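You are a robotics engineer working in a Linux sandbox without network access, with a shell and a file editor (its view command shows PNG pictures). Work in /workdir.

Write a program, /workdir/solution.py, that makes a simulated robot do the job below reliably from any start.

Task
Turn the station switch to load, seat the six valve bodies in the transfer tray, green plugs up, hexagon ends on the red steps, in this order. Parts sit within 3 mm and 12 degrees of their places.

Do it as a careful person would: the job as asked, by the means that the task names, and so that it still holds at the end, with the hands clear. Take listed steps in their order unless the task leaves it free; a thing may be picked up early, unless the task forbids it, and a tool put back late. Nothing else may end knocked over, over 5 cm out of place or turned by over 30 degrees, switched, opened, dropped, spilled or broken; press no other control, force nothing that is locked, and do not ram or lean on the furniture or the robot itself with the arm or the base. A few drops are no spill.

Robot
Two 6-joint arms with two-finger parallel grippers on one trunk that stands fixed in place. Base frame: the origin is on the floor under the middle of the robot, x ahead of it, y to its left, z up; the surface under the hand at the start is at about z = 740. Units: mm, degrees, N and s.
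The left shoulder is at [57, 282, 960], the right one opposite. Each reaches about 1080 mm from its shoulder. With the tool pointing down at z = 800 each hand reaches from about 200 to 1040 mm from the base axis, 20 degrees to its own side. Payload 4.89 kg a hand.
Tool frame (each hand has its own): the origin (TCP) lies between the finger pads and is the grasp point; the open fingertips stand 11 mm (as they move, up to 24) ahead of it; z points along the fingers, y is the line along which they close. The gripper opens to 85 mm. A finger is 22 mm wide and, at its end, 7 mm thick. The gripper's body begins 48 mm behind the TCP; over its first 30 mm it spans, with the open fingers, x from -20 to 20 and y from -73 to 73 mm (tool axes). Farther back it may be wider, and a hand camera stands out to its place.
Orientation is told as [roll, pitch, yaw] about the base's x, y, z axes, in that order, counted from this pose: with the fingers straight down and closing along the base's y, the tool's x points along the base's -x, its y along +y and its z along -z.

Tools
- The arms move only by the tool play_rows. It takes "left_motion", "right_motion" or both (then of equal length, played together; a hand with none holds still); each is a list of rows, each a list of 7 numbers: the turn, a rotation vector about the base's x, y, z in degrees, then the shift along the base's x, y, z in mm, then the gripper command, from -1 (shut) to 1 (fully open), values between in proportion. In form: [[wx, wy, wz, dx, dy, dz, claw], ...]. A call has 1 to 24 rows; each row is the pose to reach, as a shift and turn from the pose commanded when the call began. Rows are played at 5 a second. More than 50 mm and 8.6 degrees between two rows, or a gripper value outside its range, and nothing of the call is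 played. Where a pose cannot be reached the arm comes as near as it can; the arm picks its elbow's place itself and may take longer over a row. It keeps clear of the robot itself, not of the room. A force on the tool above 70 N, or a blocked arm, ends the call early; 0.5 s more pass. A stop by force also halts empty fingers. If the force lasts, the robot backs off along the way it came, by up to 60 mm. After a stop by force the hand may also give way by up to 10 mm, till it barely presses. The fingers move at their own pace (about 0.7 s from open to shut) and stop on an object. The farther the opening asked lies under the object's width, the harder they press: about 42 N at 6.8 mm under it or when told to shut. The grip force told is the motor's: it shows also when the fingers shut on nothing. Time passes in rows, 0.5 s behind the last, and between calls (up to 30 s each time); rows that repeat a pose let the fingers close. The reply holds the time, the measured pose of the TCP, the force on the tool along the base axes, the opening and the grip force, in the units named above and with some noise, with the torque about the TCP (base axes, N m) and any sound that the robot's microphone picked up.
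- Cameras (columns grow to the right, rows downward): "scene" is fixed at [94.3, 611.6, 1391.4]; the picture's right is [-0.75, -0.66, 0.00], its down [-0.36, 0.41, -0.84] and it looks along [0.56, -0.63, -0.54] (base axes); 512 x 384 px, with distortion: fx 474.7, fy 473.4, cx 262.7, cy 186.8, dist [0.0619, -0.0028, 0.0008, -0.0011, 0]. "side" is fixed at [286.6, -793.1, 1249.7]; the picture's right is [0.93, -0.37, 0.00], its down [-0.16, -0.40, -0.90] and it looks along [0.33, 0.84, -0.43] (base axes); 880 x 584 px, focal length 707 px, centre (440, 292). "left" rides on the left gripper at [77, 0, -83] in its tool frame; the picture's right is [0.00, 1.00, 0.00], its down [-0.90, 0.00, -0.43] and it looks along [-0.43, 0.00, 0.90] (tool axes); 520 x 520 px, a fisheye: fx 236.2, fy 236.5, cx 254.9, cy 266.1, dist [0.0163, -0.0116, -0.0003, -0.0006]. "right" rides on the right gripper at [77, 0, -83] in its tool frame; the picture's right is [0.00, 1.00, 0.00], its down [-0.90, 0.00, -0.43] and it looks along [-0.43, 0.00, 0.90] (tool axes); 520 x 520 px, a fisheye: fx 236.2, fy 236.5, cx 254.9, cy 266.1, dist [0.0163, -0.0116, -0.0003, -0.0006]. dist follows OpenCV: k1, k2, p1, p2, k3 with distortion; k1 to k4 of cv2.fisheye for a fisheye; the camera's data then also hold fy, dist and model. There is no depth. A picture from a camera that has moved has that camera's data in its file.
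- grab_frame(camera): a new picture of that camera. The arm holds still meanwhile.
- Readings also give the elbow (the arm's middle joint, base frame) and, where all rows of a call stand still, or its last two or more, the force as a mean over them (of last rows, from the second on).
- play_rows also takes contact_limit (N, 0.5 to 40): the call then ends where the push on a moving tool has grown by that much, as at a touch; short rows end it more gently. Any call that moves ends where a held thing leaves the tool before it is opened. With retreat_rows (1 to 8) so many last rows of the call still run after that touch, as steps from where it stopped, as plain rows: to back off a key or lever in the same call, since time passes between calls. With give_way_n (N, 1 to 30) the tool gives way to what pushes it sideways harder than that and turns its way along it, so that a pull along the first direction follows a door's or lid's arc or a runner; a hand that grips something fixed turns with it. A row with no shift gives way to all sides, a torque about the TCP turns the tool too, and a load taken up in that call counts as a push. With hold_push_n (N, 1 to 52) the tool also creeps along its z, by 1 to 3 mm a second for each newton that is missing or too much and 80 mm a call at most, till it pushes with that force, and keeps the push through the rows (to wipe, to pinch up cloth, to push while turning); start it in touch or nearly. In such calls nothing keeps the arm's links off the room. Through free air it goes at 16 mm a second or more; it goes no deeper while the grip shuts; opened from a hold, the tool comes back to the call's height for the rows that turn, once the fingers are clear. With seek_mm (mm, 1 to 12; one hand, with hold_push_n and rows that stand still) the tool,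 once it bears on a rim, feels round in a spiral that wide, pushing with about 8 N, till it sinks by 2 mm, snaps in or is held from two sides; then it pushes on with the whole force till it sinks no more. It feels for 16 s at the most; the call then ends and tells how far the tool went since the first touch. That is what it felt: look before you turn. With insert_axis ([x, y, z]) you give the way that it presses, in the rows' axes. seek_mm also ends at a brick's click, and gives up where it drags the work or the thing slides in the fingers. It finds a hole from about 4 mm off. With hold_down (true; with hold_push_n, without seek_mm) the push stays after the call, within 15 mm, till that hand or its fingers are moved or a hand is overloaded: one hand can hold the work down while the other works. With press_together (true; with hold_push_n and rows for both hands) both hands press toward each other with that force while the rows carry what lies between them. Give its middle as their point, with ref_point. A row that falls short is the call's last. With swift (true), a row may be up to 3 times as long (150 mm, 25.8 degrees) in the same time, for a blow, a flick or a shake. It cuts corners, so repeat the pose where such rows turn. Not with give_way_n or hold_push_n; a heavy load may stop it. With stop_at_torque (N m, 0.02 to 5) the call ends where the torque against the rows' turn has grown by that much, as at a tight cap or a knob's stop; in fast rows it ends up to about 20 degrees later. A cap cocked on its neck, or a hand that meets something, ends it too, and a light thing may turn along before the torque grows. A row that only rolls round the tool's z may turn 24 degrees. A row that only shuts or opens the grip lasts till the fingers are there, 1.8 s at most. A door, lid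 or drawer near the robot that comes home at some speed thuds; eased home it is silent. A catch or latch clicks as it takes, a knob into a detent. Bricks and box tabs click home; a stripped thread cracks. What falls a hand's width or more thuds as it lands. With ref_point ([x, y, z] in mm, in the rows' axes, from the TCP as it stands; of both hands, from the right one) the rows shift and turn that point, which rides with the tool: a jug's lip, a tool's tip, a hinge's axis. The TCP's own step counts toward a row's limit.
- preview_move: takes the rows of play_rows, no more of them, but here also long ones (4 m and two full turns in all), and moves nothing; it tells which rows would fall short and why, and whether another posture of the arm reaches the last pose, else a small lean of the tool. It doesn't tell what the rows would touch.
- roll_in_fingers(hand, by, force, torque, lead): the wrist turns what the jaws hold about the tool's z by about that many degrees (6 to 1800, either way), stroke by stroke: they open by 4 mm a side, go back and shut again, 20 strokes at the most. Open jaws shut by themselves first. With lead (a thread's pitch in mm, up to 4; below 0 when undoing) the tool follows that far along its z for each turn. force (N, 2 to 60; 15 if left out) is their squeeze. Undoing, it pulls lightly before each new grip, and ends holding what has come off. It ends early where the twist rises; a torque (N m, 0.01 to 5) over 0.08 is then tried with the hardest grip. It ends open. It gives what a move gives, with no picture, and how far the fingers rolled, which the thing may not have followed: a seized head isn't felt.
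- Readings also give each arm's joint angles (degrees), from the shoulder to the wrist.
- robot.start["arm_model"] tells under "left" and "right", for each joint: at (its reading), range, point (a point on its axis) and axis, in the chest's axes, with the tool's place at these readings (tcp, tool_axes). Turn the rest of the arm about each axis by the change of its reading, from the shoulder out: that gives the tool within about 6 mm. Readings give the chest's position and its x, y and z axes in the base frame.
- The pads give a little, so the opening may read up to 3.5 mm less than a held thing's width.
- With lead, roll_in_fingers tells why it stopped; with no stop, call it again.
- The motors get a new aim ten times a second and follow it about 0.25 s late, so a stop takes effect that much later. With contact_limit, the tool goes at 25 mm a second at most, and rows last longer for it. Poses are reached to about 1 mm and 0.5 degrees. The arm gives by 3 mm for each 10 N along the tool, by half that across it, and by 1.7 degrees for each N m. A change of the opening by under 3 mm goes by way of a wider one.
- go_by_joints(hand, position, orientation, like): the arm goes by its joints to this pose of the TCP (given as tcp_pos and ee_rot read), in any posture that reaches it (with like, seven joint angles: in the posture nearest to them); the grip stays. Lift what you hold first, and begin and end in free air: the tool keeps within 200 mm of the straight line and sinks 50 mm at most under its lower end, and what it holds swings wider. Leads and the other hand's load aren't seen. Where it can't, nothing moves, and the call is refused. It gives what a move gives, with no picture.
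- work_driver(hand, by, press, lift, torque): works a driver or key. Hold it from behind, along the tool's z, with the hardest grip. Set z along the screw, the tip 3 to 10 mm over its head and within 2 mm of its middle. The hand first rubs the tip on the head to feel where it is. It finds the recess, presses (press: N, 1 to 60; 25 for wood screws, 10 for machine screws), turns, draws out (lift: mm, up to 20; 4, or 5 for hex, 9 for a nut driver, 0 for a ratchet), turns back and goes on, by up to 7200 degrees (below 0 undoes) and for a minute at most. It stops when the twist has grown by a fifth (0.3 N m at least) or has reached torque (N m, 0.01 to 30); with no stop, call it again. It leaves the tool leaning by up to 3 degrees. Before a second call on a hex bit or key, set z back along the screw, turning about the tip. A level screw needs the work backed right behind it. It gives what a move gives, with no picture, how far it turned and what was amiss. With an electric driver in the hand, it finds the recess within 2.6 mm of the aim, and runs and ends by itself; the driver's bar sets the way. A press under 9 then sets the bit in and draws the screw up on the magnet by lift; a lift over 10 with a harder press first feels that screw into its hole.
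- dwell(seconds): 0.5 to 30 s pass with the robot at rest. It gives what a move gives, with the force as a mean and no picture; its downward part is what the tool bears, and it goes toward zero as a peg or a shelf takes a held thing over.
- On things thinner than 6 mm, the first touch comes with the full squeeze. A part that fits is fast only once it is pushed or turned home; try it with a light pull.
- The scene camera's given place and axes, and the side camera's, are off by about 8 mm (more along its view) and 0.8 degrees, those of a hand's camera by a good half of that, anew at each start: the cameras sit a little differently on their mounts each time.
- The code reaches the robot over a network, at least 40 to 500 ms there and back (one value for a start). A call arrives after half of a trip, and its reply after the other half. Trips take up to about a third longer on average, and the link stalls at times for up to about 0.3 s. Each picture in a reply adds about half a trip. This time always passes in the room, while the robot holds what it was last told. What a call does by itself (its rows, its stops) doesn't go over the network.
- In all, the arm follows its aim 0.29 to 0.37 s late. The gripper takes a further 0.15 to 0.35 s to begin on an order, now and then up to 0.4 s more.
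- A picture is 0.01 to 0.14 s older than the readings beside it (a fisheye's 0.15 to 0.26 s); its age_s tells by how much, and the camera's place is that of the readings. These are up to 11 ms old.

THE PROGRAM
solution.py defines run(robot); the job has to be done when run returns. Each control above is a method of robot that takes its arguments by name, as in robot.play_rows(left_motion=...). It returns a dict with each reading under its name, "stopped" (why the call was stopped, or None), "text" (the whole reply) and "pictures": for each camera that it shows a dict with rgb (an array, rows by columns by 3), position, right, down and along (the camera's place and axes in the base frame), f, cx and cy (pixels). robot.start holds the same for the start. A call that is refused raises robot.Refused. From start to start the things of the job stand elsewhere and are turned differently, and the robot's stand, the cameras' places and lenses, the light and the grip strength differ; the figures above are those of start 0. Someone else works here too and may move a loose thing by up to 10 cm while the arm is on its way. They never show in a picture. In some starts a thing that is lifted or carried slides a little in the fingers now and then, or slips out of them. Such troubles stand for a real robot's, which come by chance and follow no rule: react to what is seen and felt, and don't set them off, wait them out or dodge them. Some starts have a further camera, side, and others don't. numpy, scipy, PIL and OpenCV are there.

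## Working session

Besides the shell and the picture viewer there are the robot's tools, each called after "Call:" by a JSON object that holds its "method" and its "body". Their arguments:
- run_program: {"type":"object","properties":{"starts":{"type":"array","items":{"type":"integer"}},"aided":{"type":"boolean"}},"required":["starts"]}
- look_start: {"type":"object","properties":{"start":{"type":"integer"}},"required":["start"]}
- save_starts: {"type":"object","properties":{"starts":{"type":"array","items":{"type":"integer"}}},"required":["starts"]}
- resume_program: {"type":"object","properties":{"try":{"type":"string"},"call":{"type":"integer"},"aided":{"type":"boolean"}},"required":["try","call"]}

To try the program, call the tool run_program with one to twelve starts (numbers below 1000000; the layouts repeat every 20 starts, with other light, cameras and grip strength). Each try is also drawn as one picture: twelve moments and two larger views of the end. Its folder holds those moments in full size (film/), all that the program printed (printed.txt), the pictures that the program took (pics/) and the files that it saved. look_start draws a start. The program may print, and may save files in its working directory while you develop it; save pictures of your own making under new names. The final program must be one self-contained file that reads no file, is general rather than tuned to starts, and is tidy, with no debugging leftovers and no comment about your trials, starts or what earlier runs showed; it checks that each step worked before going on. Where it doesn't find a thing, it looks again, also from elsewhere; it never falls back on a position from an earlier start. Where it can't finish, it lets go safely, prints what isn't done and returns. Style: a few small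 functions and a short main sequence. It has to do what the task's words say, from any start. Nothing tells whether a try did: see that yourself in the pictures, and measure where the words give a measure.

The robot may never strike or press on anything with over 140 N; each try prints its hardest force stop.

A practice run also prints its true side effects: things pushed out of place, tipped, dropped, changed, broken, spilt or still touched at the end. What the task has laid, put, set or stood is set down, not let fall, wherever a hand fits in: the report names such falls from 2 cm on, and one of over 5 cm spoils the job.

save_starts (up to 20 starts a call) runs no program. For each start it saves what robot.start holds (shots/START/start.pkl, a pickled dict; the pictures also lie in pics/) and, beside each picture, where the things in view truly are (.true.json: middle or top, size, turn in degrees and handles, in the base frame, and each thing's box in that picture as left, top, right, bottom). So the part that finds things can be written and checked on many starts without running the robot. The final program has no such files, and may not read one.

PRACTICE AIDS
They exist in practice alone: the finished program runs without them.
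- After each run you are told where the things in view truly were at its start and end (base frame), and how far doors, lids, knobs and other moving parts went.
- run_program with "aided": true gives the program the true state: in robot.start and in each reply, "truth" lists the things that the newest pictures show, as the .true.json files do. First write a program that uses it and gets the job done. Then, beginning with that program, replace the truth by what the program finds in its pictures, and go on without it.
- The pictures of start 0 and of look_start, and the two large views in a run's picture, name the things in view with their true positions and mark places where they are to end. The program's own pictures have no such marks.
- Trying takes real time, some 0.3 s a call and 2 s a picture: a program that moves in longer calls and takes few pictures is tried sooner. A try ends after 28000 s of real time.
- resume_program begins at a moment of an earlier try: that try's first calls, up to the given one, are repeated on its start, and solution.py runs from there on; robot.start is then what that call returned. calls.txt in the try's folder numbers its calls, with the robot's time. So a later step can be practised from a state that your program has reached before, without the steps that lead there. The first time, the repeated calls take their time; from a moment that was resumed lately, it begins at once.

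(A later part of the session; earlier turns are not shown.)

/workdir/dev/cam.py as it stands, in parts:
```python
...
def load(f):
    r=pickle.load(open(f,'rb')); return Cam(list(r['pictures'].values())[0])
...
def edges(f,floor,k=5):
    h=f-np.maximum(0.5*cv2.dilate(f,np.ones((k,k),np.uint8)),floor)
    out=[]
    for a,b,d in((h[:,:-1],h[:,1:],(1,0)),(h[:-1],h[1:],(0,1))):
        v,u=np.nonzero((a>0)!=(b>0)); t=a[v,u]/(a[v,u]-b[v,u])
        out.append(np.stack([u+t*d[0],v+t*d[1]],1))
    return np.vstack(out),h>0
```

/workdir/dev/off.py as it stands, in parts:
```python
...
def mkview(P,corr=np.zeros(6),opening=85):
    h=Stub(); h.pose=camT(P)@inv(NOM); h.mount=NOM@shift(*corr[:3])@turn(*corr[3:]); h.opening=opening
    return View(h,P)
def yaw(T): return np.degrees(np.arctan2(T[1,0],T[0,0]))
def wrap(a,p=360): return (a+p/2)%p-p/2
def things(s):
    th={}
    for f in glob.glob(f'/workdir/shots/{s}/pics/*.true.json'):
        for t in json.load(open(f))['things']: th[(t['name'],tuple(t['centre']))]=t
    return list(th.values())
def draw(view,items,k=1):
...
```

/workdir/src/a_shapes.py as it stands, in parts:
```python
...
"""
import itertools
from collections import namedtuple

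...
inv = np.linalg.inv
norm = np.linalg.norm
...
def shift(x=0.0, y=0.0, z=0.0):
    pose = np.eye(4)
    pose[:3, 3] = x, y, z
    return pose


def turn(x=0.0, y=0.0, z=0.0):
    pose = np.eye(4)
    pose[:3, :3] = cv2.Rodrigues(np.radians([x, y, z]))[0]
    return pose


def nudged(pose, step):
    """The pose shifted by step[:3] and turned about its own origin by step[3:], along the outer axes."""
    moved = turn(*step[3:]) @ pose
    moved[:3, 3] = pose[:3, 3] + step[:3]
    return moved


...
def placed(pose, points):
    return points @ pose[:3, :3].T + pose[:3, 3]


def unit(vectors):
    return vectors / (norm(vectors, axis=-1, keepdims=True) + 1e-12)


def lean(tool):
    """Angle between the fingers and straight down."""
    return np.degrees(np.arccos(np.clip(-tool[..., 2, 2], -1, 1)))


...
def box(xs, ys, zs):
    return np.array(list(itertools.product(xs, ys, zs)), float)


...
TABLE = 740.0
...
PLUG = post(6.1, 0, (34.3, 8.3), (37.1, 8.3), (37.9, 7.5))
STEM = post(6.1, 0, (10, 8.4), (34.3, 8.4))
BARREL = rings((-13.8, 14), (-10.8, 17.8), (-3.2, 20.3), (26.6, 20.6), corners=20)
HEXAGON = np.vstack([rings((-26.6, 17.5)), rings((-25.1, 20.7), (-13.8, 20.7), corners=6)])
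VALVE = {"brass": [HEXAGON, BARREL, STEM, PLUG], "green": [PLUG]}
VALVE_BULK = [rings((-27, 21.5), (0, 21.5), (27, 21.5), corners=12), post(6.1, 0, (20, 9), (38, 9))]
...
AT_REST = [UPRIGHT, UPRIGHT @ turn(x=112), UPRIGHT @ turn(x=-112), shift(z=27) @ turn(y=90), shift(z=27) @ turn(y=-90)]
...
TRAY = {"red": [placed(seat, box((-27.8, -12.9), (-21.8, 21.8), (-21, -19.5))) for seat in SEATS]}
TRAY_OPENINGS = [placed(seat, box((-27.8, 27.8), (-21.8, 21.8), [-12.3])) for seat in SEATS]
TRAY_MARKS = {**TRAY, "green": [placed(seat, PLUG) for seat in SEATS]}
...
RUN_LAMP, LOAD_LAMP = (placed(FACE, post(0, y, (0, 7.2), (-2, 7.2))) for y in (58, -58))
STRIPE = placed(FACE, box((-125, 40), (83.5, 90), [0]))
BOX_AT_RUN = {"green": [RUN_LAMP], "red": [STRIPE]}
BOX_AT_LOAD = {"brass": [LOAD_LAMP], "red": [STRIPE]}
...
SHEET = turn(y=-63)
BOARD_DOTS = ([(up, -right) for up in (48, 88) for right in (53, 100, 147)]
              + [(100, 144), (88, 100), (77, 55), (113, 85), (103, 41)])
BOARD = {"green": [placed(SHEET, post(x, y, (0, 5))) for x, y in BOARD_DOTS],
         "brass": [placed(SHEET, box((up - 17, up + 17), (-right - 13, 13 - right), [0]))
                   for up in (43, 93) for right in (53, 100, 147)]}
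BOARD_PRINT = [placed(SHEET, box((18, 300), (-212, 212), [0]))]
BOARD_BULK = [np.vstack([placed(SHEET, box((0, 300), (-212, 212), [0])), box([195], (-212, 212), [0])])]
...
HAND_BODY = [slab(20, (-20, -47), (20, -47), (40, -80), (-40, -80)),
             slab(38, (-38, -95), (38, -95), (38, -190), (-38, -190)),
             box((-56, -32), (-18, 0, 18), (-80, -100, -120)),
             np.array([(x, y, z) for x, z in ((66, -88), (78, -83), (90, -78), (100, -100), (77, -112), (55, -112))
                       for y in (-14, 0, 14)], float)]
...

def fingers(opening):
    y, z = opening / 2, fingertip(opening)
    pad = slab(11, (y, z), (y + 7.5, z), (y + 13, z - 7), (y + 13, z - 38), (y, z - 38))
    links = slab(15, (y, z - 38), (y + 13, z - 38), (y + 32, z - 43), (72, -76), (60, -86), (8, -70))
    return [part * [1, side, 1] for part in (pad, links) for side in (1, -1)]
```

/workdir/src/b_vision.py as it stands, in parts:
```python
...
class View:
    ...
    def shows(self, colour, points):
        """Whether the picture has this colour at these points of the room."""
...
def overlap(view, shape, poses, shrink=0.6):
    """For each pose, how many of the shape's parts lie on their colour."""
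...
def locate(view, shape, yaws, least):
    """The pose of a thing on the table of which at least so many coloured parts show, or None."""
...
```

```bash
cd /workdir && cat > dev/t2.py <<'E'
exec(open('dev/off.py').read())
C=np.load('dev/corr.npy')
ims=[]
for n,c in ((12,'right'),(13,'right'),(1,'left'),(2,'left')):
    r=pickle.load(open(f'runs/004_start10/snap{n:03d}.pkl','rb'))
    v=mkview(r['pictures'][c],C[0] if c=='right' else np.zeros(6))
    L=locate(v,BOARD,range(-30,31,3),0)
    print(n,L[:3,3],yaw(L),overlap(v,BOARD,L[None]))
    im=draw(v,[(L,BOARD['green'],(255,0,255)),(L,BOARD['brass'],(0,0,255)),(L,BOARD_PRINT,(255,0,0))],2)
    m=np.zeros_like(v.lens['rgb']); m[v.masks['brass']]=(200,150,0); m[v.masks['green']]=(0,255,0); m[v.masks['red']]=(255,0,0)
    ims.append(np.hstack([im,cv2.resize(m,None,fx=2,fy=2,interpolation=0)]))
cv2.imwrite('m.png',np.vstack(ims[:2])[100:,:,::-1])
E
ls runs; python3 dev/t2.py
```

```text
002_start0
003_start0
004_start10
005_start0
12 [ 988.61 -115.09  740.  ] -1.2648144457735442 [9.17]
13 [ 988.32 -113.52  740.  ] -1.9170994395895335 [11.]
1 [1027.35   99.21  740.  ] -18.769382959371153 [4.67]
2 [ 990.64 -115.44  740.  ] -2.260716116994703 [9.08]
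```

View /workdir/m.png

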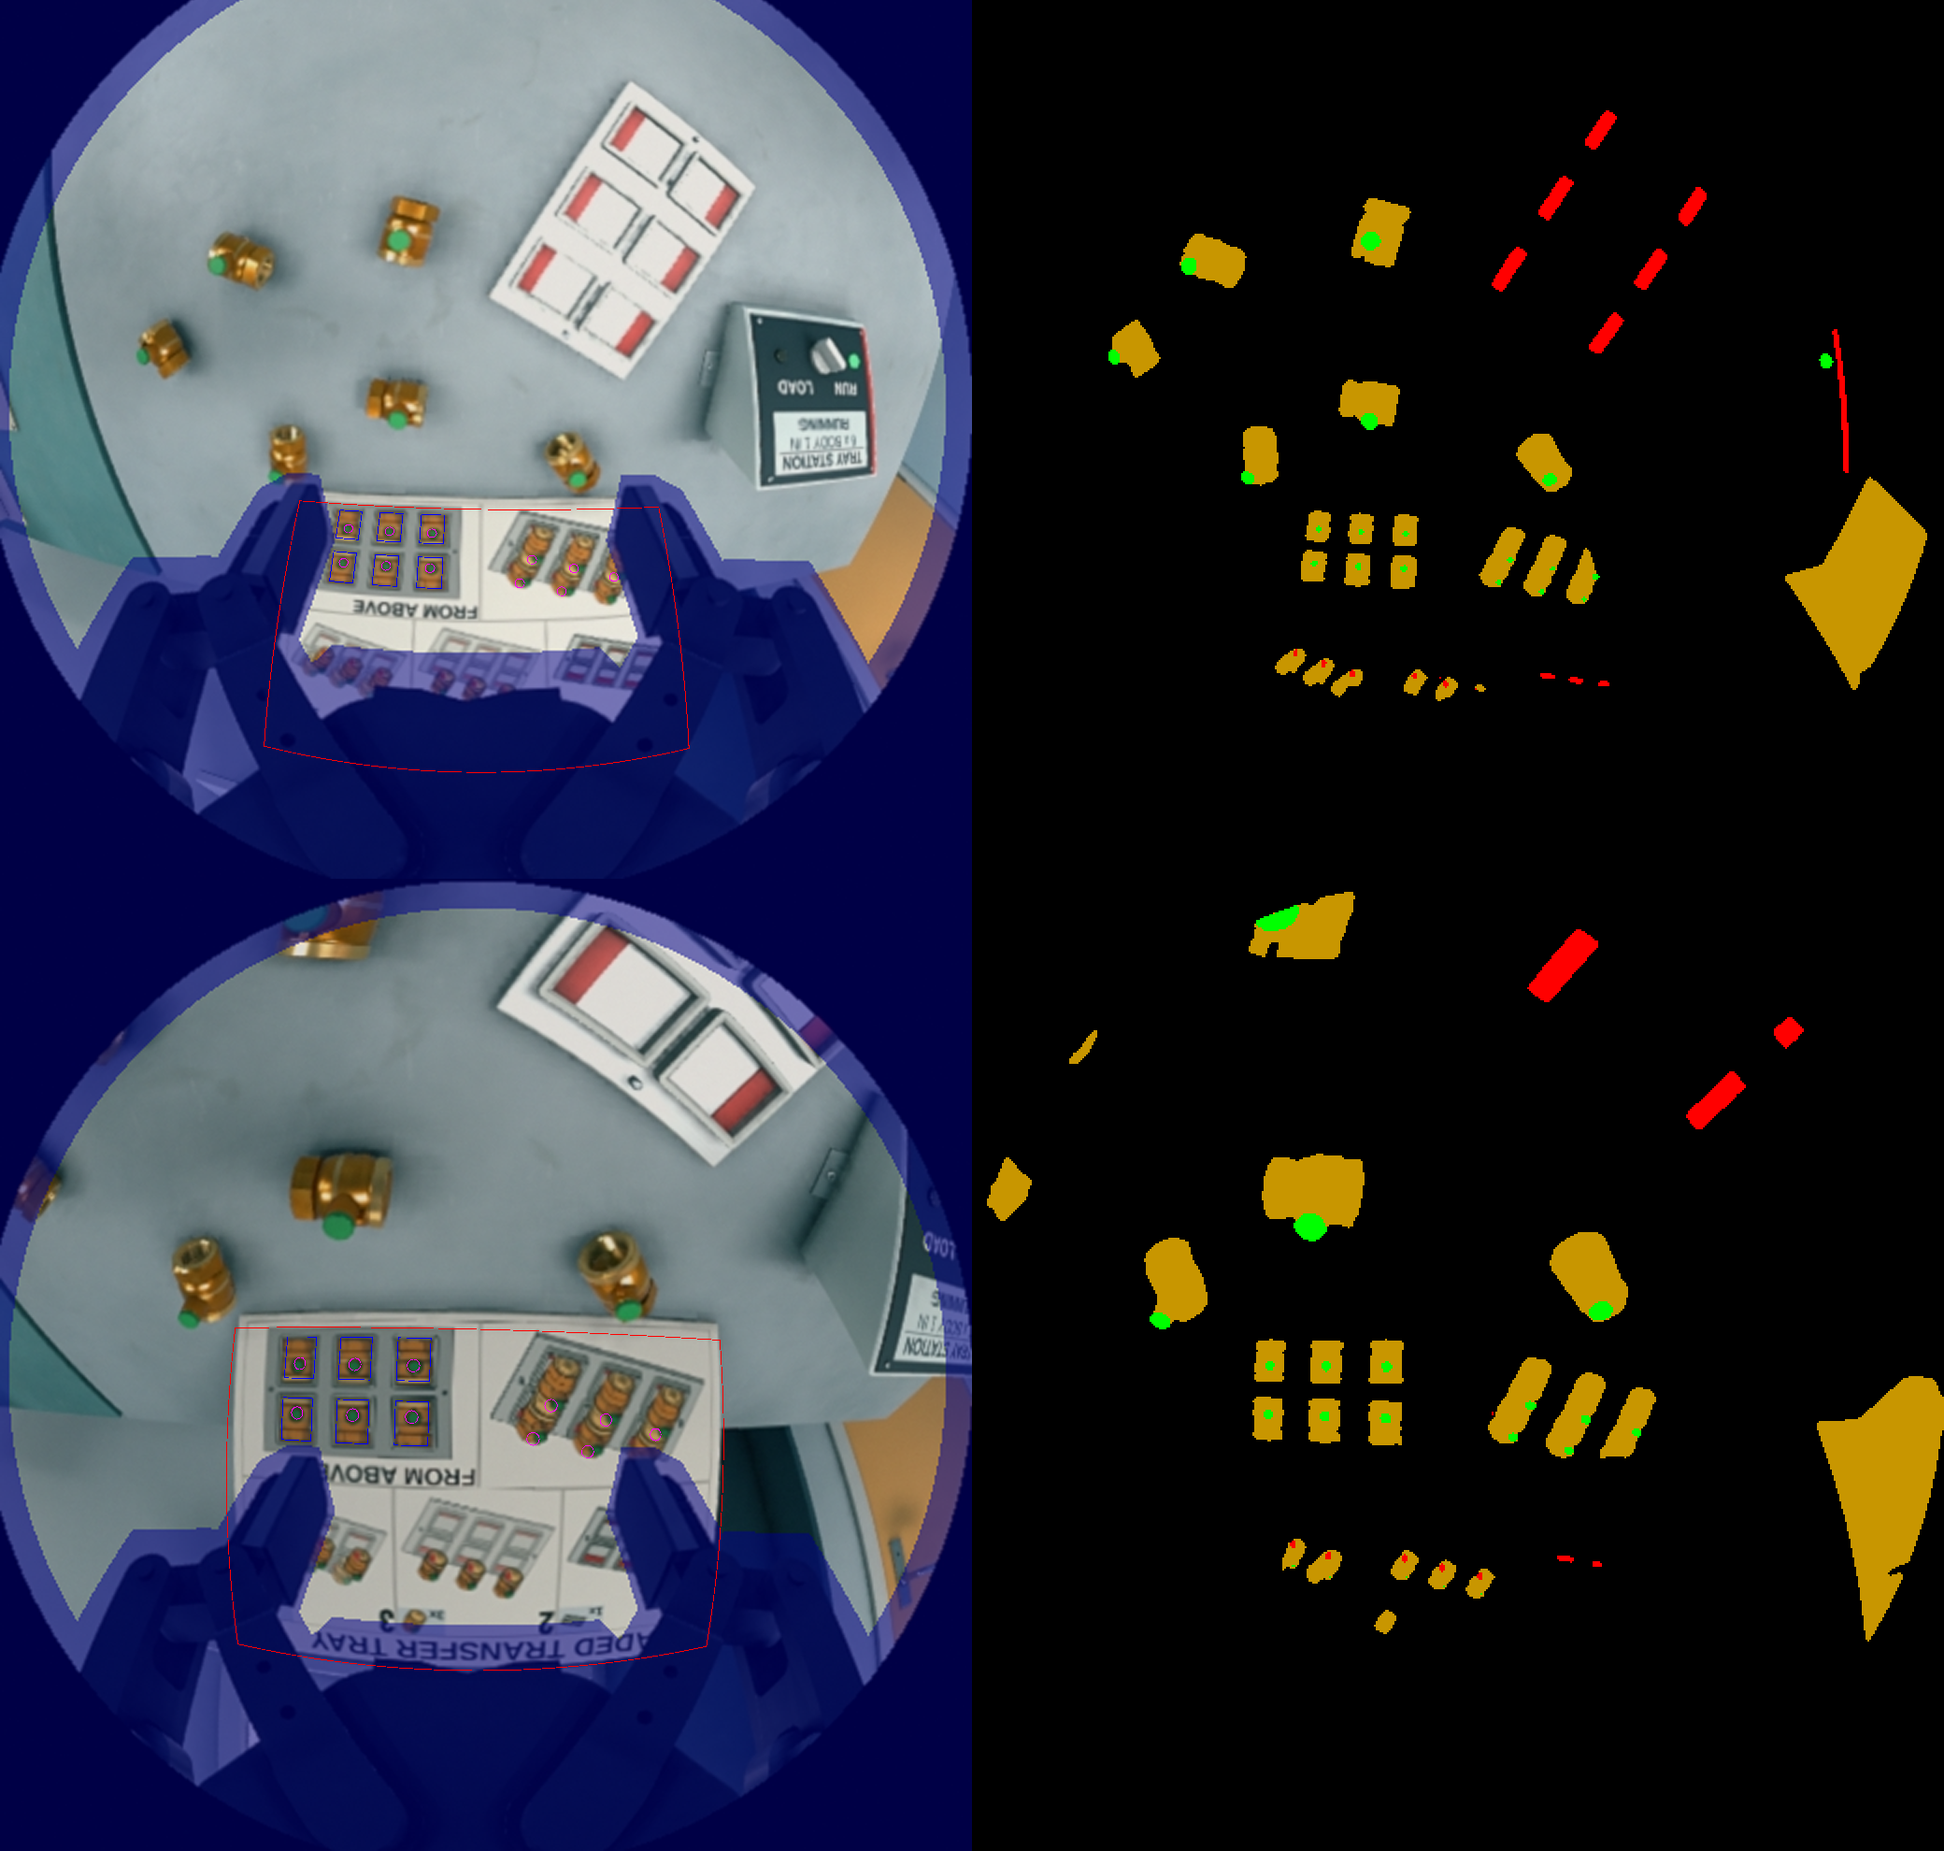

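```bash
cd /workdir && cat > dev/t3.py <<'E'
exec(open('dev/off.py').read())
C=np.load('dev/corr.npy')
r=pickle.load(open(f'runs/004_start10/snap013.pkl','rb'))
v=mkview(r['pictures']['right'],C[0])
L=locate(v,BOARD,range(-30,31,3),0)
S=L@SHEET
up,left=np.meshgrid(np.arange(300,-20,-.5),np.arange(220,-220,-.5),indexing='ij')
P=placed(S,np.dstack([up,left,0*up]))
m=v.shows('brass',P)
n,lab,st,c=cv2.connectedComponentsWithStats(m.astype(np.uint8))
for i in range(1,n):
    pts=np.c_[up[lab==i],left[lab==i]].astype(np.float32)
    rect=cv2.minAreaRect(pts); print(np.round(rect[0],1),np.round(rect[1],1),round(rect[2],1))
E
python3 dev/t3.py
```

```text
[254.7 -50.4] [14.3 22.1] 63.4
[218.9  24.1] [16.9 27.3] 60.6
[210.5 -99.1] [20.  38.2] 43.9
[211.9  -5.6] [17.4 26.4] 55.5
[204.9 -35.1] [16.9 26.4] 55.3
[ 202.5 -125.7] [15.4 32.3] 66.4
[ 92.6 146.4] [27.8 71.7] 60.2
[83.4 99.1] [27.2 75.1] 61.9
[  92.8 -147.6] [35.6 27.8] 2.1
[ 92.4 -51.9] [34.4 26.1] 1.4
[  92.5 -100.1] [35.  25.9] 2.2
[72.4 53.5] [27.  76.1] 61.3
[  46.  -100.8] [27.5 34. ] 90.0
[  45.5 -149. ] [27. 35.] 90.0
[ 44.5 -52.2] [27.5 35. ] 90.0
[ -6.2 120.5] [58.  26.5] 90.0
[  -8.5 -217.2] [ 4.5 21. ] 90.0
```

```bash
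cd /workdir && python3 - <<'E'
import re
s=open('src/a_shapes.py').read()
old=s[s.index('BOARD_DOTS ='):s.index('BOARD_PRINT =')]
new='''BOARD = {"brass": [placed(SHEET @ shift(up, -right), box((-17, 17), (-13, 13), [0]))
                   for up in (45.3, 92.6) for right in (52, 100.4, 148.3)]
         + [placed(SHEET @ shift(up, left) @ turn(z=-29), box((-35, 35), (-12, 12), [0]))
            for up, left in ((72.4, 53.5), (83.4, 99.1), (92.6, 146.4))]}
'''
s=s.replace(old,new)
s=s.replace('''BOX_AT_RUN = {"green": [RUN_LAMP], "red": [STRIPE]}''','''BOX_AT_RUN = {"green": [RUN_LAMP], "red": [STRIPE]}''')
s=s.replace('import itertools\n','import functools\nimport itertools\n')
s=s.replace('''def lean(tool):
    """Angle between the fingers and straight down."""
    return np.degrees(np.arccos(np.clip(-tool[..., 2, 2], -1, 1)))
''','''def apart(a, b):
    return norm(a[:2, 3] - b[:2, 3])
''')
s=s.replace('def fingers(opening):','@functools.lru_cache\ndef fingers(opening):')
open('src/a_shapes.py','w').write(s)
E
cat > src/b_vision.py <<'E'
# ---------------------------------------------------------------- pictures

ON_TABLE = np.array([30, 30, 0, 0, 0, 30.0])  # how far a fit may move a pose: x, y, z and the turns about them
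ANYHOW = np.array([30, 30, 8, 15, 15, 30.0])
IN_GRIP = np.array([8, 0.5, 4, 4, 20, 3.0])
ON_MOUNT = np.array([5, 5, 5, 1, 1, 1.0])

Found = namedtuple("Found", "score pose")


def colour_edges(strength, floor):
    """Where a colour is, and the points of its outline to a fraction of a pixel."""
    level = strength - np.maximum(0.5 * cv2.dilate(strength, np.ones((5, 5), np.uint8)), floor)
    points = []
    for a, b, (du, dv) in ((level[:, :-1], level[:, 1:], (1, 0)), (level[:-1], level[1:], (0, 1))):
        v, u = np.nonzero((a > 0) != (b > 0))
        part = a[v, u] / (a[v, u] - b[v, u])
        points.append(np.c_[u + part * du, v + part * dv])
    return level > 0, np.vstack(points)


def without_holes(mask, largest):
    _, labels, stats, _ = cv2.connectedComponentsWithStats((~mask).astype(np.uint8), connectivity=4)
    return mask | (stats[labels, cv2.CC_STAT_AREA] < largest)


def outline_gap(rays, parts):
    """The angle by which each ray misses the nearest convex part, negative inside; in the camera's frame."""
    gaps = []
    for points in parts:
        ahead = unit(points.sum(0))
        mirror = unit(ahead + [0, 0, 1])
        flat = (points - 2 * np.outer(points @ mirror, mirror))[:, :2] / (points @ ahead)[:, None]
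        order = cv2.convexHull(flat.astype(np.float32), returnPoints=False)[:, 0]
        gaps.append((unit(np.cross(points[np.roll(order, -1)], points[order])) @ rays.T).max(0))
    return np.min(gaps, 0)


class View:
    """One picture of a hand's fisheye camera, taken apart into colours."""

    def __init__(self, hand, picture):
        self.hand, self.lens, self.tool = hand, picture, hand.pose
        self.rays = self.rays_at(np.dstack(np.indices(picture["rgb"].shape[:2])[::-1]))
        self.hidden = self.covered(self.tool, fingers(round(hand.opening)) + HAND_BODY[:1], 3) | (self.rays[..., 2] < 0.49)
        self.masks, self.edges = {"hidden": self.hidden}, {}
        red, green, blue = cv2.split(cv2.GaussianBlur(picture["rgb"].astype(np.float32), (0, 0), 0.6))
        for colour, strength, floor in (("brass", green - blue, 6 + 0.12 * green),
                                        ("green", np.minimum(green - red, 2.5 * (green - blue)), 14 + 0.2 * green),
                                        ("red", red + blue - 2 * green, 25)):
            mask, points = colour_edges(strength, floor)
            self.masks[colour] = without_holes(mask, 300)
            inner = cv2.erode(self.masks[colour].astype(np.uint8), np.ones((3, 3))) > 0
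            spots = tuple(np.round(points).astype(int).T[::-1])
            self.edges[colour] = self.rays_at(points[~(self.hidden | inner)[spots]])

    @property
    def camera(self):
        return self.tool @ self.hand.mount

    def bend(self, angle):
        return 1 + angle ** 2 * np.polyval(self.lens["dist"][::-1], angle ** 2)

    def rays_at(self, pixels):
        flat = (pixels - np.array([self.lens["cx"], self.lens["cy"]])) / [self.lens["f"], self.lens["fy"]]
        angle = bent = np.minimum(norm(flat, axis=-1, keepdims=True), 1.3)
        for _ in range(3):
            angle = bent / self.bend(angle)
        return np.concatenate([unit(flat) * np.sin(angle), np.cos(angle)], -1)

    def shows(self, colour, points):
        """Whether the picture has this colour at these points of the room."""
        ray = unit(placed(inv(self.camera), points))
        angle = np.minimum(np.arccos(ray[..., 2:]), 1.3)
        flat = unit(ray[..., :2]) * angle * self.bend(angle)
        pixels = np.round(flat * [self.lens["f"], self.lens["fy"]] + [self.lens["cx"], self.lens["cy"]]).astype(int)
        u, v = np.moveaxis(np.clip(pixels, 0, np.array(self.hidden.shape[::-1]) - 1), -1, 0)
        return self.masks[colour][v, u]

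    def range_to(self, pose):
        return norm(pose[:3, 3] - self.camera[:3, 3])

    def commands(self, valve):
        """Whether a valve at this pose would be in plain sight."""
        return self.shows("hidden", placed(valve, VALVE_BULK[0])).mean() < 0.25 and self.range_to(valve) < 600

    def gap(self, rays, pose, parts):
        """Pixels from these rays to the outline of the parts at this pose."""
        local = inv(self.camera) @ pose
        return self.lens["f"] * outline_gap(rays, [placed(local, part) for part in parts])

    def covered(self, pose, parts, margin):
        points = placed(pose, np.vstack(parts))
        mask = self.around(self.rays, points.mean(0), 20 + norm(points - points.mean(0), axis=1).max())
        mask[mask] = self.gap(self.rays[mask], pose, parts) < margin
        return mask

    def hit(self, rays, height):
        """Where rays come down to this height."""
        camera = self.camera
        rays = rays @ camera[:3, :3].T
        return camera[:3, 3] + rays * ((height - camera[2, 3]) / np.minimum(rays[..., 2], -0.05))[..., None]

    def around(self, rays, point, radius):
        """Which rays pass within this radius of a point."""
        local = placed(inv(self.camera), point)
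        return rays @ local > (np.sqrt(local @ local - radius ** 2) if norm(local) > radius else -np.inf)

    def blobs(self, colour):
        _, _, stats, centres = cv2.connectedComponentsWithStats(self.masks[colour].astype(np.uint8))
        return self.rays_at(centres[1:][stats[1:, cv2.CC_STAT_AREA] >= 5])


# ---------------------------------------------------------------- fitting shapes to pictures

def solve(misses, slack, reach):
    """The step, of about the size of slack, that brings most misses to zero; far misses count less and less."""
    free = np.nonzero(slack)[0]
    step = np.zeros(len(slack))
    for scale in np.geomspace(reach, 0.9, 9):
        miss = misses(step)
        slopes = np.array([(misses(step + 0.05 * probe) - miss) / 0.05 for probe in np.eye(len(slack))[free]])
        weighted = slopes / (1 + (miss / scale) ** 2) ** 2
        stiffness = slack[free] ** -2.0
        step[free] -= np.linalg.solve(weighted @ slopes.T + np.diag(stiffness), weighted @ miss + stiffness * step[free])
    return step


def matcher(shape, views, pose, reach):
    """A function that tells, for any pose of the shape, how far the edges near this pose miss its outline."""
    def gap(view, rays, at, colour):
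        miss = view.gap(rays, at, shape[colour])
        return np.maximum(miss, view.gap(rays, at, TRAY_OPENINGS)) if shape is TRAY else miss

    near = [(view, view.edges[colour][abs(gap(view, view.edges[colour], pose, colour)) < 2.5 * reach], colour)
            for view in views for colour in shape]
    return lambda at: np.concatenate([gap(view, rays, at, colour) for view, rays, colour in near])


def fit(shape, views, pose, slack=ON_TABLE, reach=5, axes=np.eye(4)):
    """The pose near this one at which the shape's outline lies on the pictures' edges; slack is along the axes."""
    misses = matcher(shape, views, pose, reach)
    local = inv(axes) @ pose
    return axes @ nudged(local, solve(lambda step: misses(axes @ nudged(local, step)), slack, reach))


def anchored(view, rays, anchor, attitude, yaws):
    """Poses on the table, one for each ray and yaw, that put a point of the shape on the ray."""
    turned = np.array([shift(z=TABLE) @ turn(z=yaw) @ attitude for yaw in yaws])
    points = turned[:, :3, :3] @ anchor + turned[:, :3, 3]
    poses = np.tile(turned, (len(rays), 1, 1, 1))
    poses[..., :3, 3] += view.hit(rays, points[0, 2])[:, None] - points
    return poses.reshape(-1, 4, 4)


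def overlap(view, shape, poses, scale):
    """For each pose, how many of the shape's parts, scaled about their middles, lie on their colour."""
    total = np.zeros(len(poses))
    for colour, parts in shape.items():
        for part in parts:
            points = part.mean(0) + scale * (part - part.mean(0))[::1 + len(part) // 16]
            total += view.shows(colour, points @ poses[:, :3, :3].transpose(0, 2, 1) + poses[:, None, :3, 3]).mean(1)
    return total


def contrast(view, shape, poses):
    """For each pose, how many of the shape's parts show as patches of their own."""
    return overlap(view, shape, poses, 0.5) - overlap(view, shape, poses, 1.6)


def within_reach(points):
    return (abs(points[..., 0] - 750) < 500) & (abs(points[..., 1]) < 750)


def locate(view, shape, yaws, least):
    """The pose of a thing on the table of which at least so many coloured parts show, or None."""
    poses = np.vstack([anchored(view, view.blobs(colour), part.mean(0), np.eye(4), yaws)
                       for colour, parts in shape.items() for part in parts])
    poses = poses[within_reach(poses[:, :3, 3])]
    if not len(poses):
        return None
    pose = fit(TRAY if shape is TRAY_MARKS else shape, [view], poses[contrast(view, shape, poses).argmax()], reach=3)
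    return pose if contrast(view, shape, pose[None])[0] >= least else None


def likeness(view, pose):
    """How well a valve at this pose explains the picture: about 1 if it does, under 0.6 if it hardly does."""
    near = view.around(view.rays, pose[:3, 3], 48) & ~view.hidden
    rays, brass, green = view.rays[near], view.masks["brass"][near], view.masks["green"][near]
    gap = view.gap(rays, pose, VALVE["brass"])
    plug = view.gap(rays, pose, [PLUG]) < 0
    if (view.camera[:3, 3] - pose[:3, 3]) @ pose[:3, 2] < 0:
        plug &= view.gap(rays, pose, [HEXAGON, BARREL, STEM]) > 0
    inside, rim = gap < 0, abs(gap) < 2
    whole = np.pi * (26 * view.lens["f"] / view.range_to(pose)) ** 2
    if inside.sum() < 0.3 * whole:
        return 0.0
    wrong_plug = (plug != green)[gap < 2].sum() / max(plug.sum(), 0.05 * whole)
    return brass[inside].mean() - (brass != inside)[rim].mean() - 0.25 * min(wrong_plug, 2)


def best_of(found):
    return max(found, key=lambda one: one.score)


def fit_valve(views, guess, slack=ON_TABLE, axes=np.eye(4)):
    pose = fit(VALVE, views, guess, slack, 1200 / views[0].range_to(guess), axes)
    return Found(np.mean([likeness(view, pose) for view in views]), pose)


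def valve_guesses(view, ray, attitude):
    """The two likeliest poses, facing apart, of a valve in this attitude whose barrel lies on the ray."""
    yaws = range(0, 360, 15)
    middle = view.hit(ray, TABLE + attitude[2, 3])
    plugs = view.blobs("green")
    poses = np.vstack([anchored(view, ray[None], np.array([5.0, 0, 2]), attitude, yaws),
                       anchored(view, plugs[view.around(plugs, middle, 50)], PLUG.mean(0), attitude, yaws)])
    scores = (overlap(view, {"brass": [HEXAGON, BARREL, BARREL, STEM]}, poses, 0.95)
              + 0.5 * overlap(view, {"green": [PLUG]}, poses, 0.6)
              - 0.1 * np.maximum(norm(middle - poses[:, :3, 3], axis=1) - 16, 0))
    first = poses[scores.argmax()]
    turned = (poses[:, :3, :3] * first[:3, :3]).sum((1, 2)) < 2.01
    return [first, poses[turned][scores[turned].argmax()]]


def valve_at(view, ray):
    """The valve whose barrel lies on this ray: upright if that fits well, else in whichever way fits best."""
    found = []
    for attitude in AT_REST:
        found += [fit_valve([view], guess) for guess in valve_guesses(view, ray, attitude)]
        if best_of(found).score > 0.8:
            break
    return best_of(found)


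def find_valves(view, blanked):
    """All valves in plain sight outside the blanked pixels, thickest patch of brass first."""
    spots = view.hit(view.rays, TABLE + 21)
    mm_per_pixel = norm(spots - view.camera[:3, 3], axis=-1) / view.lens["f"]
    _, patches = cv2.connectedComponents((view.masks["brass"] & ~blanked).astype(np.uint8))
    brass = ~np.isin(patches, np.r_[0, np.unique(patches[~within_reach(spots)])])
    found = []
    for _ in range(12):
        thickness = cv2.distanceTransform(brass.astype(np.uint8), cv2.DIST_L2, 5) * mm_per_pixel
        peak = np.unravel_index(thickness.argmax(), thickness.shape)
        if thickness[peak] < 11:
            break
        brass &= ~view.around(view.rays, spots[peak], 22)
        if view.commands(shift(*spots[peak])):
            found.append(valve_at(view, view.rays[peak]))
            brass &= ~view.covered(found[-1].pose, VALVE["brass"], 1)
    return found


E
cat > dev/t1.py <<'E'
exec(open('dev/off.py').read())
for s in range(20):
    st=pickle.load(open(f'shots/{s}/start.pkl','rb')); th=things(s)
    for c in('right','left'):
        t0=time.time(); v=mkview(st['pictures'][c]); t1=time.time()
        T=locate(v,TRAY_MARKS,range(0,180,5),0); B=locate(v,BOX_AT_RUN,range(-30,31,3),0); L=locate(v,BOARD,range(-30,31,3),0); t2=time.time()
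        tt=[t for t in th if 'tray' in t['name']][0]; sw=[t for t in th if 'switch' in t['name']][0]
        o=f'{s} {c[0]} '
        cs=lambda S,P: f' [{contrast(v,S,P[None])[0]:.1f}]'
        o+='tray '+('--' if T is None else f"{(T[:2,3]-tt['centre'][:2]).round()} {wrap(yaw(T)-tt['yaw'],180):.1f}"+cs(TRAY_MARKS,T))
        o+=' box '+('--' if B is None else f"{(B[:2,3]-sw['pivot'][:2]).round()} {yaw(B):.1f}"+cs(BOX_AT_RUN,B))
        o+=' board '+('--' if L is None else f"{L[:2,3].round()} {yaw(L):.1f}"+cs(BOARD,L))
        if c=='right':
            bl=np.zeros_like(v.hidden) if L is None or contrast(v,BOARD,L[None])[0]<4 else v.covered(L,BOARD_PRINT,2)
            F=find_valves(v,bl); V=[t for t in th if 'valve' in t['name']]
            o+=' |'
            for f in F:
                t=min(V,key=lambda t:norm(f.pose[:2,3]-t['centre'][:2]))
                o+=f" {f.score:.2f}:{norm(f.pose[:2,3]-t['centre'][:2]):.0f}/{wrap(yaw(f.pose)-t['yaw']):.0f}"+('' if f.pose[2,2]>.9 else 'T')
        print(o,f'({t1-t0:.1f} {t2-t1:.1f} {time.time()-t2:.1f})')
E
python3 dev/t1.py
```

```text
0 r tray [5. 1.] -0.3 [5.2] box [6. 3.] 0.2 [1.7] board [829.  -4.] -0.6 [6.5] | 0.82:6/-2 0.71:5/-2 0.62:4/-7 0.76:6/2 0.54:5/-1 0.72:5/-2 (0.3 0.6 3.5)
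0 l tray [ 3. -0.] -0.6 [6.0] box [ 4. -2.] -0.2 [2.0] board [827.  -3.] -1.4 [7.5] (0.2 0.7 0.0)
1 r tray [-0.  6.] -0.8 [4.9] box [-0. 16.] -1.8 [1.6] board [804.  23.] 4.8 [6.0] | 0.91:6/0 0.85:2/-0 0.85:3/0 0.90:2/-1 0.91:5/-0 0.84:1/-1 (0.2 0.8 1.1)
1 l tray [-7.  2.] -0.5 [6.0] box [-8.  1.] -0.7 [1.8] board [789.  19.] 3.5 [5.0] (0.2 0.8 0.0)
2 r tray [ 1. -0.] 0.3 [4.6] box [ 2. -1.] -0.1 [1.6] board [988.   3.] 3.7 [8.0] | 0.84:9/4 0.81:6/2 0.87:3/3 0.81:6/-2 0.78:4/-0 (0.2 0.7 1.1)
2 l tray [ 3. -3.] 0.0 [6.0] box [5. 1.] 0.2 [2.0] board [996.   0.] 1.6 [5.5] (0.2 0.5 0.0)
3 r tray [0. 3.] 0.1 [5.5] box [3. 7.] 1.7 [1.8] board [981.   3.] 0.6 [6.0] | 0.78:1/5 0.78:2/-0 0.74:3/2 0.69:4/-2 (0.2 0.6 2.2)
3 l tray [-3. -1.] -0.5 [3.8] box [-9. -9.] 0.0 [2.0] board [1049.  205.] -25.0 [2.8] (0.2 0.5 0.0)
4 r tray [-3.  2.] -0.4 [3.0] box [-4. 11.] 0.6 [1.8] board [936. -57.] 3.2 [6.8] | 0.80:3/2 0.78:4/-1 0.78:9/-1 0.81:5/2 0.81:4/3 (0.2 0.5 1.7)
4 l tray [ 1. -8.] -0.8 [5.8] box [ 1. -7.] 0.4 [1.5] board [1013.  137.] -42.4 [4.5] (0.2 0.5 0.0)
5 r tray [-5.  1.] 0.0 [5.0] box [-4.  3.] -1.2 [1.8] board [927.  58.] -0.1 [6.0] | 0.85:7/1 0.85:5/2 0.84:8/-1 0.87:7/-1 (0.2 0.5 0.6)
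5 l tray [ 1. -1.] 0.6 [6.0] box [-197. -508.] -38.9 [1.0] board [933.  63.] -1.2 [5.0] (0.2 0.6 0.0)
6 r tray [-3.  5.] 1.3 [3.8] box [-5.  7.] 1.3 [1.9] board [939. -37.] 2.2 [6.8] | 0.87:3/4 0.86:3/2 0.76:3/1 0.81:2/-2 0.81:1/0 0.79:2/-1 (0.2 0.6 1.6)
6 l tray [-5.  7.] 0.5 [5.4] box [-7. -2.] -3.8 [1.5] board [924. -29.] 3.7 [5.0] (0.2 0.7 0.0)
7 r tray [1. 1.] 0.7 [5.9] box [-1.  7.] 1.6 [1.7] board [866. -35.] -0.9 [6.0] | 0.84:6/1 0.74:3/0 0.74:2/1 (0.2 0.7 1.9)
7 l tray [-2.  5.] 0.2 [6.0] box [10.  4.] 10.1 [1.0] board [859. -30.] -2.8 [4.0] (0.2 0.8 0.0)
8 r tray [ 3. -2.] 1.1 [5.0] box [ 1. -1.] 1.8 [1.3] board [899. -46.] -1.7 [5.5] | 0.42:11/-168 0.75:4/5 0.75:4/-5 0.61:3/2 0.56:5/-3 (0.2 0.9 4.2)
8 l tray [-3. -5.] -0.0 [5.6] box [ -4. -10.] -1.2 [1.4] board [889. -50.] -2.5 [3.8] (0.2 0.8 0.0)
9 r tray [ 1. -7.] 0.2 [4.0] box [  0. -13.] 1.3 [1.7] board [878.  25.] 2.6 [6.0] | 0.68:5/1 0.68:7/-1 0.73:6/-3 0.69:6/2 0.59:5/-0 (0.2 0.8 3.1)
9 l tray [ 4. -6.] 0.5 [6.0] box [ 2. -0.] 0.7 [2.0] board [889.  31.] 1.2 [6.2] (0.2 0.7 0.0)
10 r tray [ 0. -6.] -0.1 [4.9] box [  0. -10.] 0.4 [1.8] board [ 983. -121.] -1.5 [8.5] | 0.81:5/1 0.69:5/0 (0.2 0.5 0.9)
10 l tray [ 1. -6.] 0.8 [6.0] box [-1. -3.] 0.4 [2.0] board [ 988. -117.] -0.0 [7.0] (0.2 0.6 0.0)
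11 r tray [-1. -5.] -0.9 [4.9] box [  1. -13.] -0.3 [1.6] board [829.  28.] 0.3 [6.8] | 0.73:1/1 0.78:3/-0 0.72:4/-1 0.74:4/-0 0.77:2/0 0.77:3/1 (0.1 0.7 3.3)
11 l tray [ 4. -1.] -0.4 [5.9] box [ 5. -2.] -0.0 [1.4] board [834.  35.] -0.6 [5.5] (0.2 0.5 0.0)
12 r tray [-1.  1.] -0.8 [4.6] box [-0.  5.] -0.8 [1.8] board [842. -69.] 3.5 [6.8] | 0.67:3/2 0.84:3/-2 0.72:4/-2 0.66:3/1 0.68:4/0 0.77:4/1 (0.2 0.6 2.7)
12 l tray [-2. -4.] -0.3 [6.0] box [-1. -1.] -0.1 [2.0] board [841. -68.] 1.8 [5.5] (0.2 0.5 0.0)
13 r tray [-8.  2.] -0.0 [3.9] box [-13.   5.] 0.2 [1.5] board [931. 101.] 0.7 [6.2] | 0.83:6/1 0.82:5/2 0.73:9/-0 0.74:8/-2 0.82:7/1 0.82:6/-3 (0.2 0.5 1.6)
13 l tray [-8.  5.] 0.0 [2.5] box [-10.  -1.] -0.0 [2.0] board [924. 108.] 1.8 [5.0] (0.2 0.5 0.0)
14 r tray [-3. -6.] -0.6 [4.5] box [-215. -561.] -27.9 [1.0] board [914. 100.] 0.8 [6.0] | 0.61:4/5 0.56:5/-6 0.68:4/1 0.66:5/-7 (0.2 0.5 2.3)
14 l tray [-3.  3.] -0.1 [5.0] box [-219. -554.] -30.5 [1.0] board [920. 112.] -0.5 [7.0] (0.2 0.5 0.0)
15 r tray [-3. -3.] -0.7 [5.6] box [ 1. -3.] -0.1 [1.9] board [831.  -9.] 0.3 [6.2] | 0.80:8/2 0.86:9/-3 0.85:9/-0 0.78:7/-1 0.63:6/-1 0.75:7/5 (0.2 0.6 2.0)
15 l tray [0. 8.] -0.0 [4.5] box [-1.  2.] -0.1 [2.0] board [825.  13.] 2.3 [7.0] (0.2 0.6 0.0)
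16 r tray [-4. -8.] -0.4 [5.6] box [-262. -621.] -21.0 [1.0] board [978. -45.] -2.5 [4.5] | 0.67:8/-0 0.67:7/-2 0.74:9/2 0.74:5/-1 0.64:7/-2 (0.2 0.5 3.1)
16 l tray [3. 3.] -0.4 [6.0] box [-276. -452.] -41.7 [1.0] board [984. -34.] 0.3 [3.0] (0.2 0.5 0.0)
17 r tray [-12.  -8.] 0.2 [4.0] box [-12. -15.] -0.0 [1.8] board [833.   1.] 0.6 [6.0] | 0.82:13/1 0.84:13/-2 0.77:13/-0 0.80:13/-1 0.77:13/-0 0.77:13/1 (0.2 0.5 2.2)
17 l tray [-4. -7.] -0.2 [3.8] box [ -3. -10.] -0.4 [1.5] board [840.   4.] -0.9 [4.8] (0.1 0.4 0.0)
18 r tray [-3.  6.] -0.3 [3.2] box [-110. -506.] 27.0 [1.0] board [889. 134.] 0.1 [5.8] | (0.1 0.4 0.1)
18 l tray [-2.  6.] 0.2 [4.5] box [-4.  5.] 0.0 [2.0] board [978. 343.] -26.9 [4.2] (0.1 0.4 0.0)
19 r tray [0. 3.] 0.4 [3.2] box [1. 4.] 0.3 [1.6] board [996. -22.] 0.0 [7.5] | 0.79:2/0 0.79:3/-1 0.75:4/0 (0.1 0.4 1.6)
19 l tray [1. 7.] -0.1 [4.5] box [2. 3.] -0.4 [2.0] board [1000.  -16.] 3.4 [3.0] (0.2 0.5 0.0)
```

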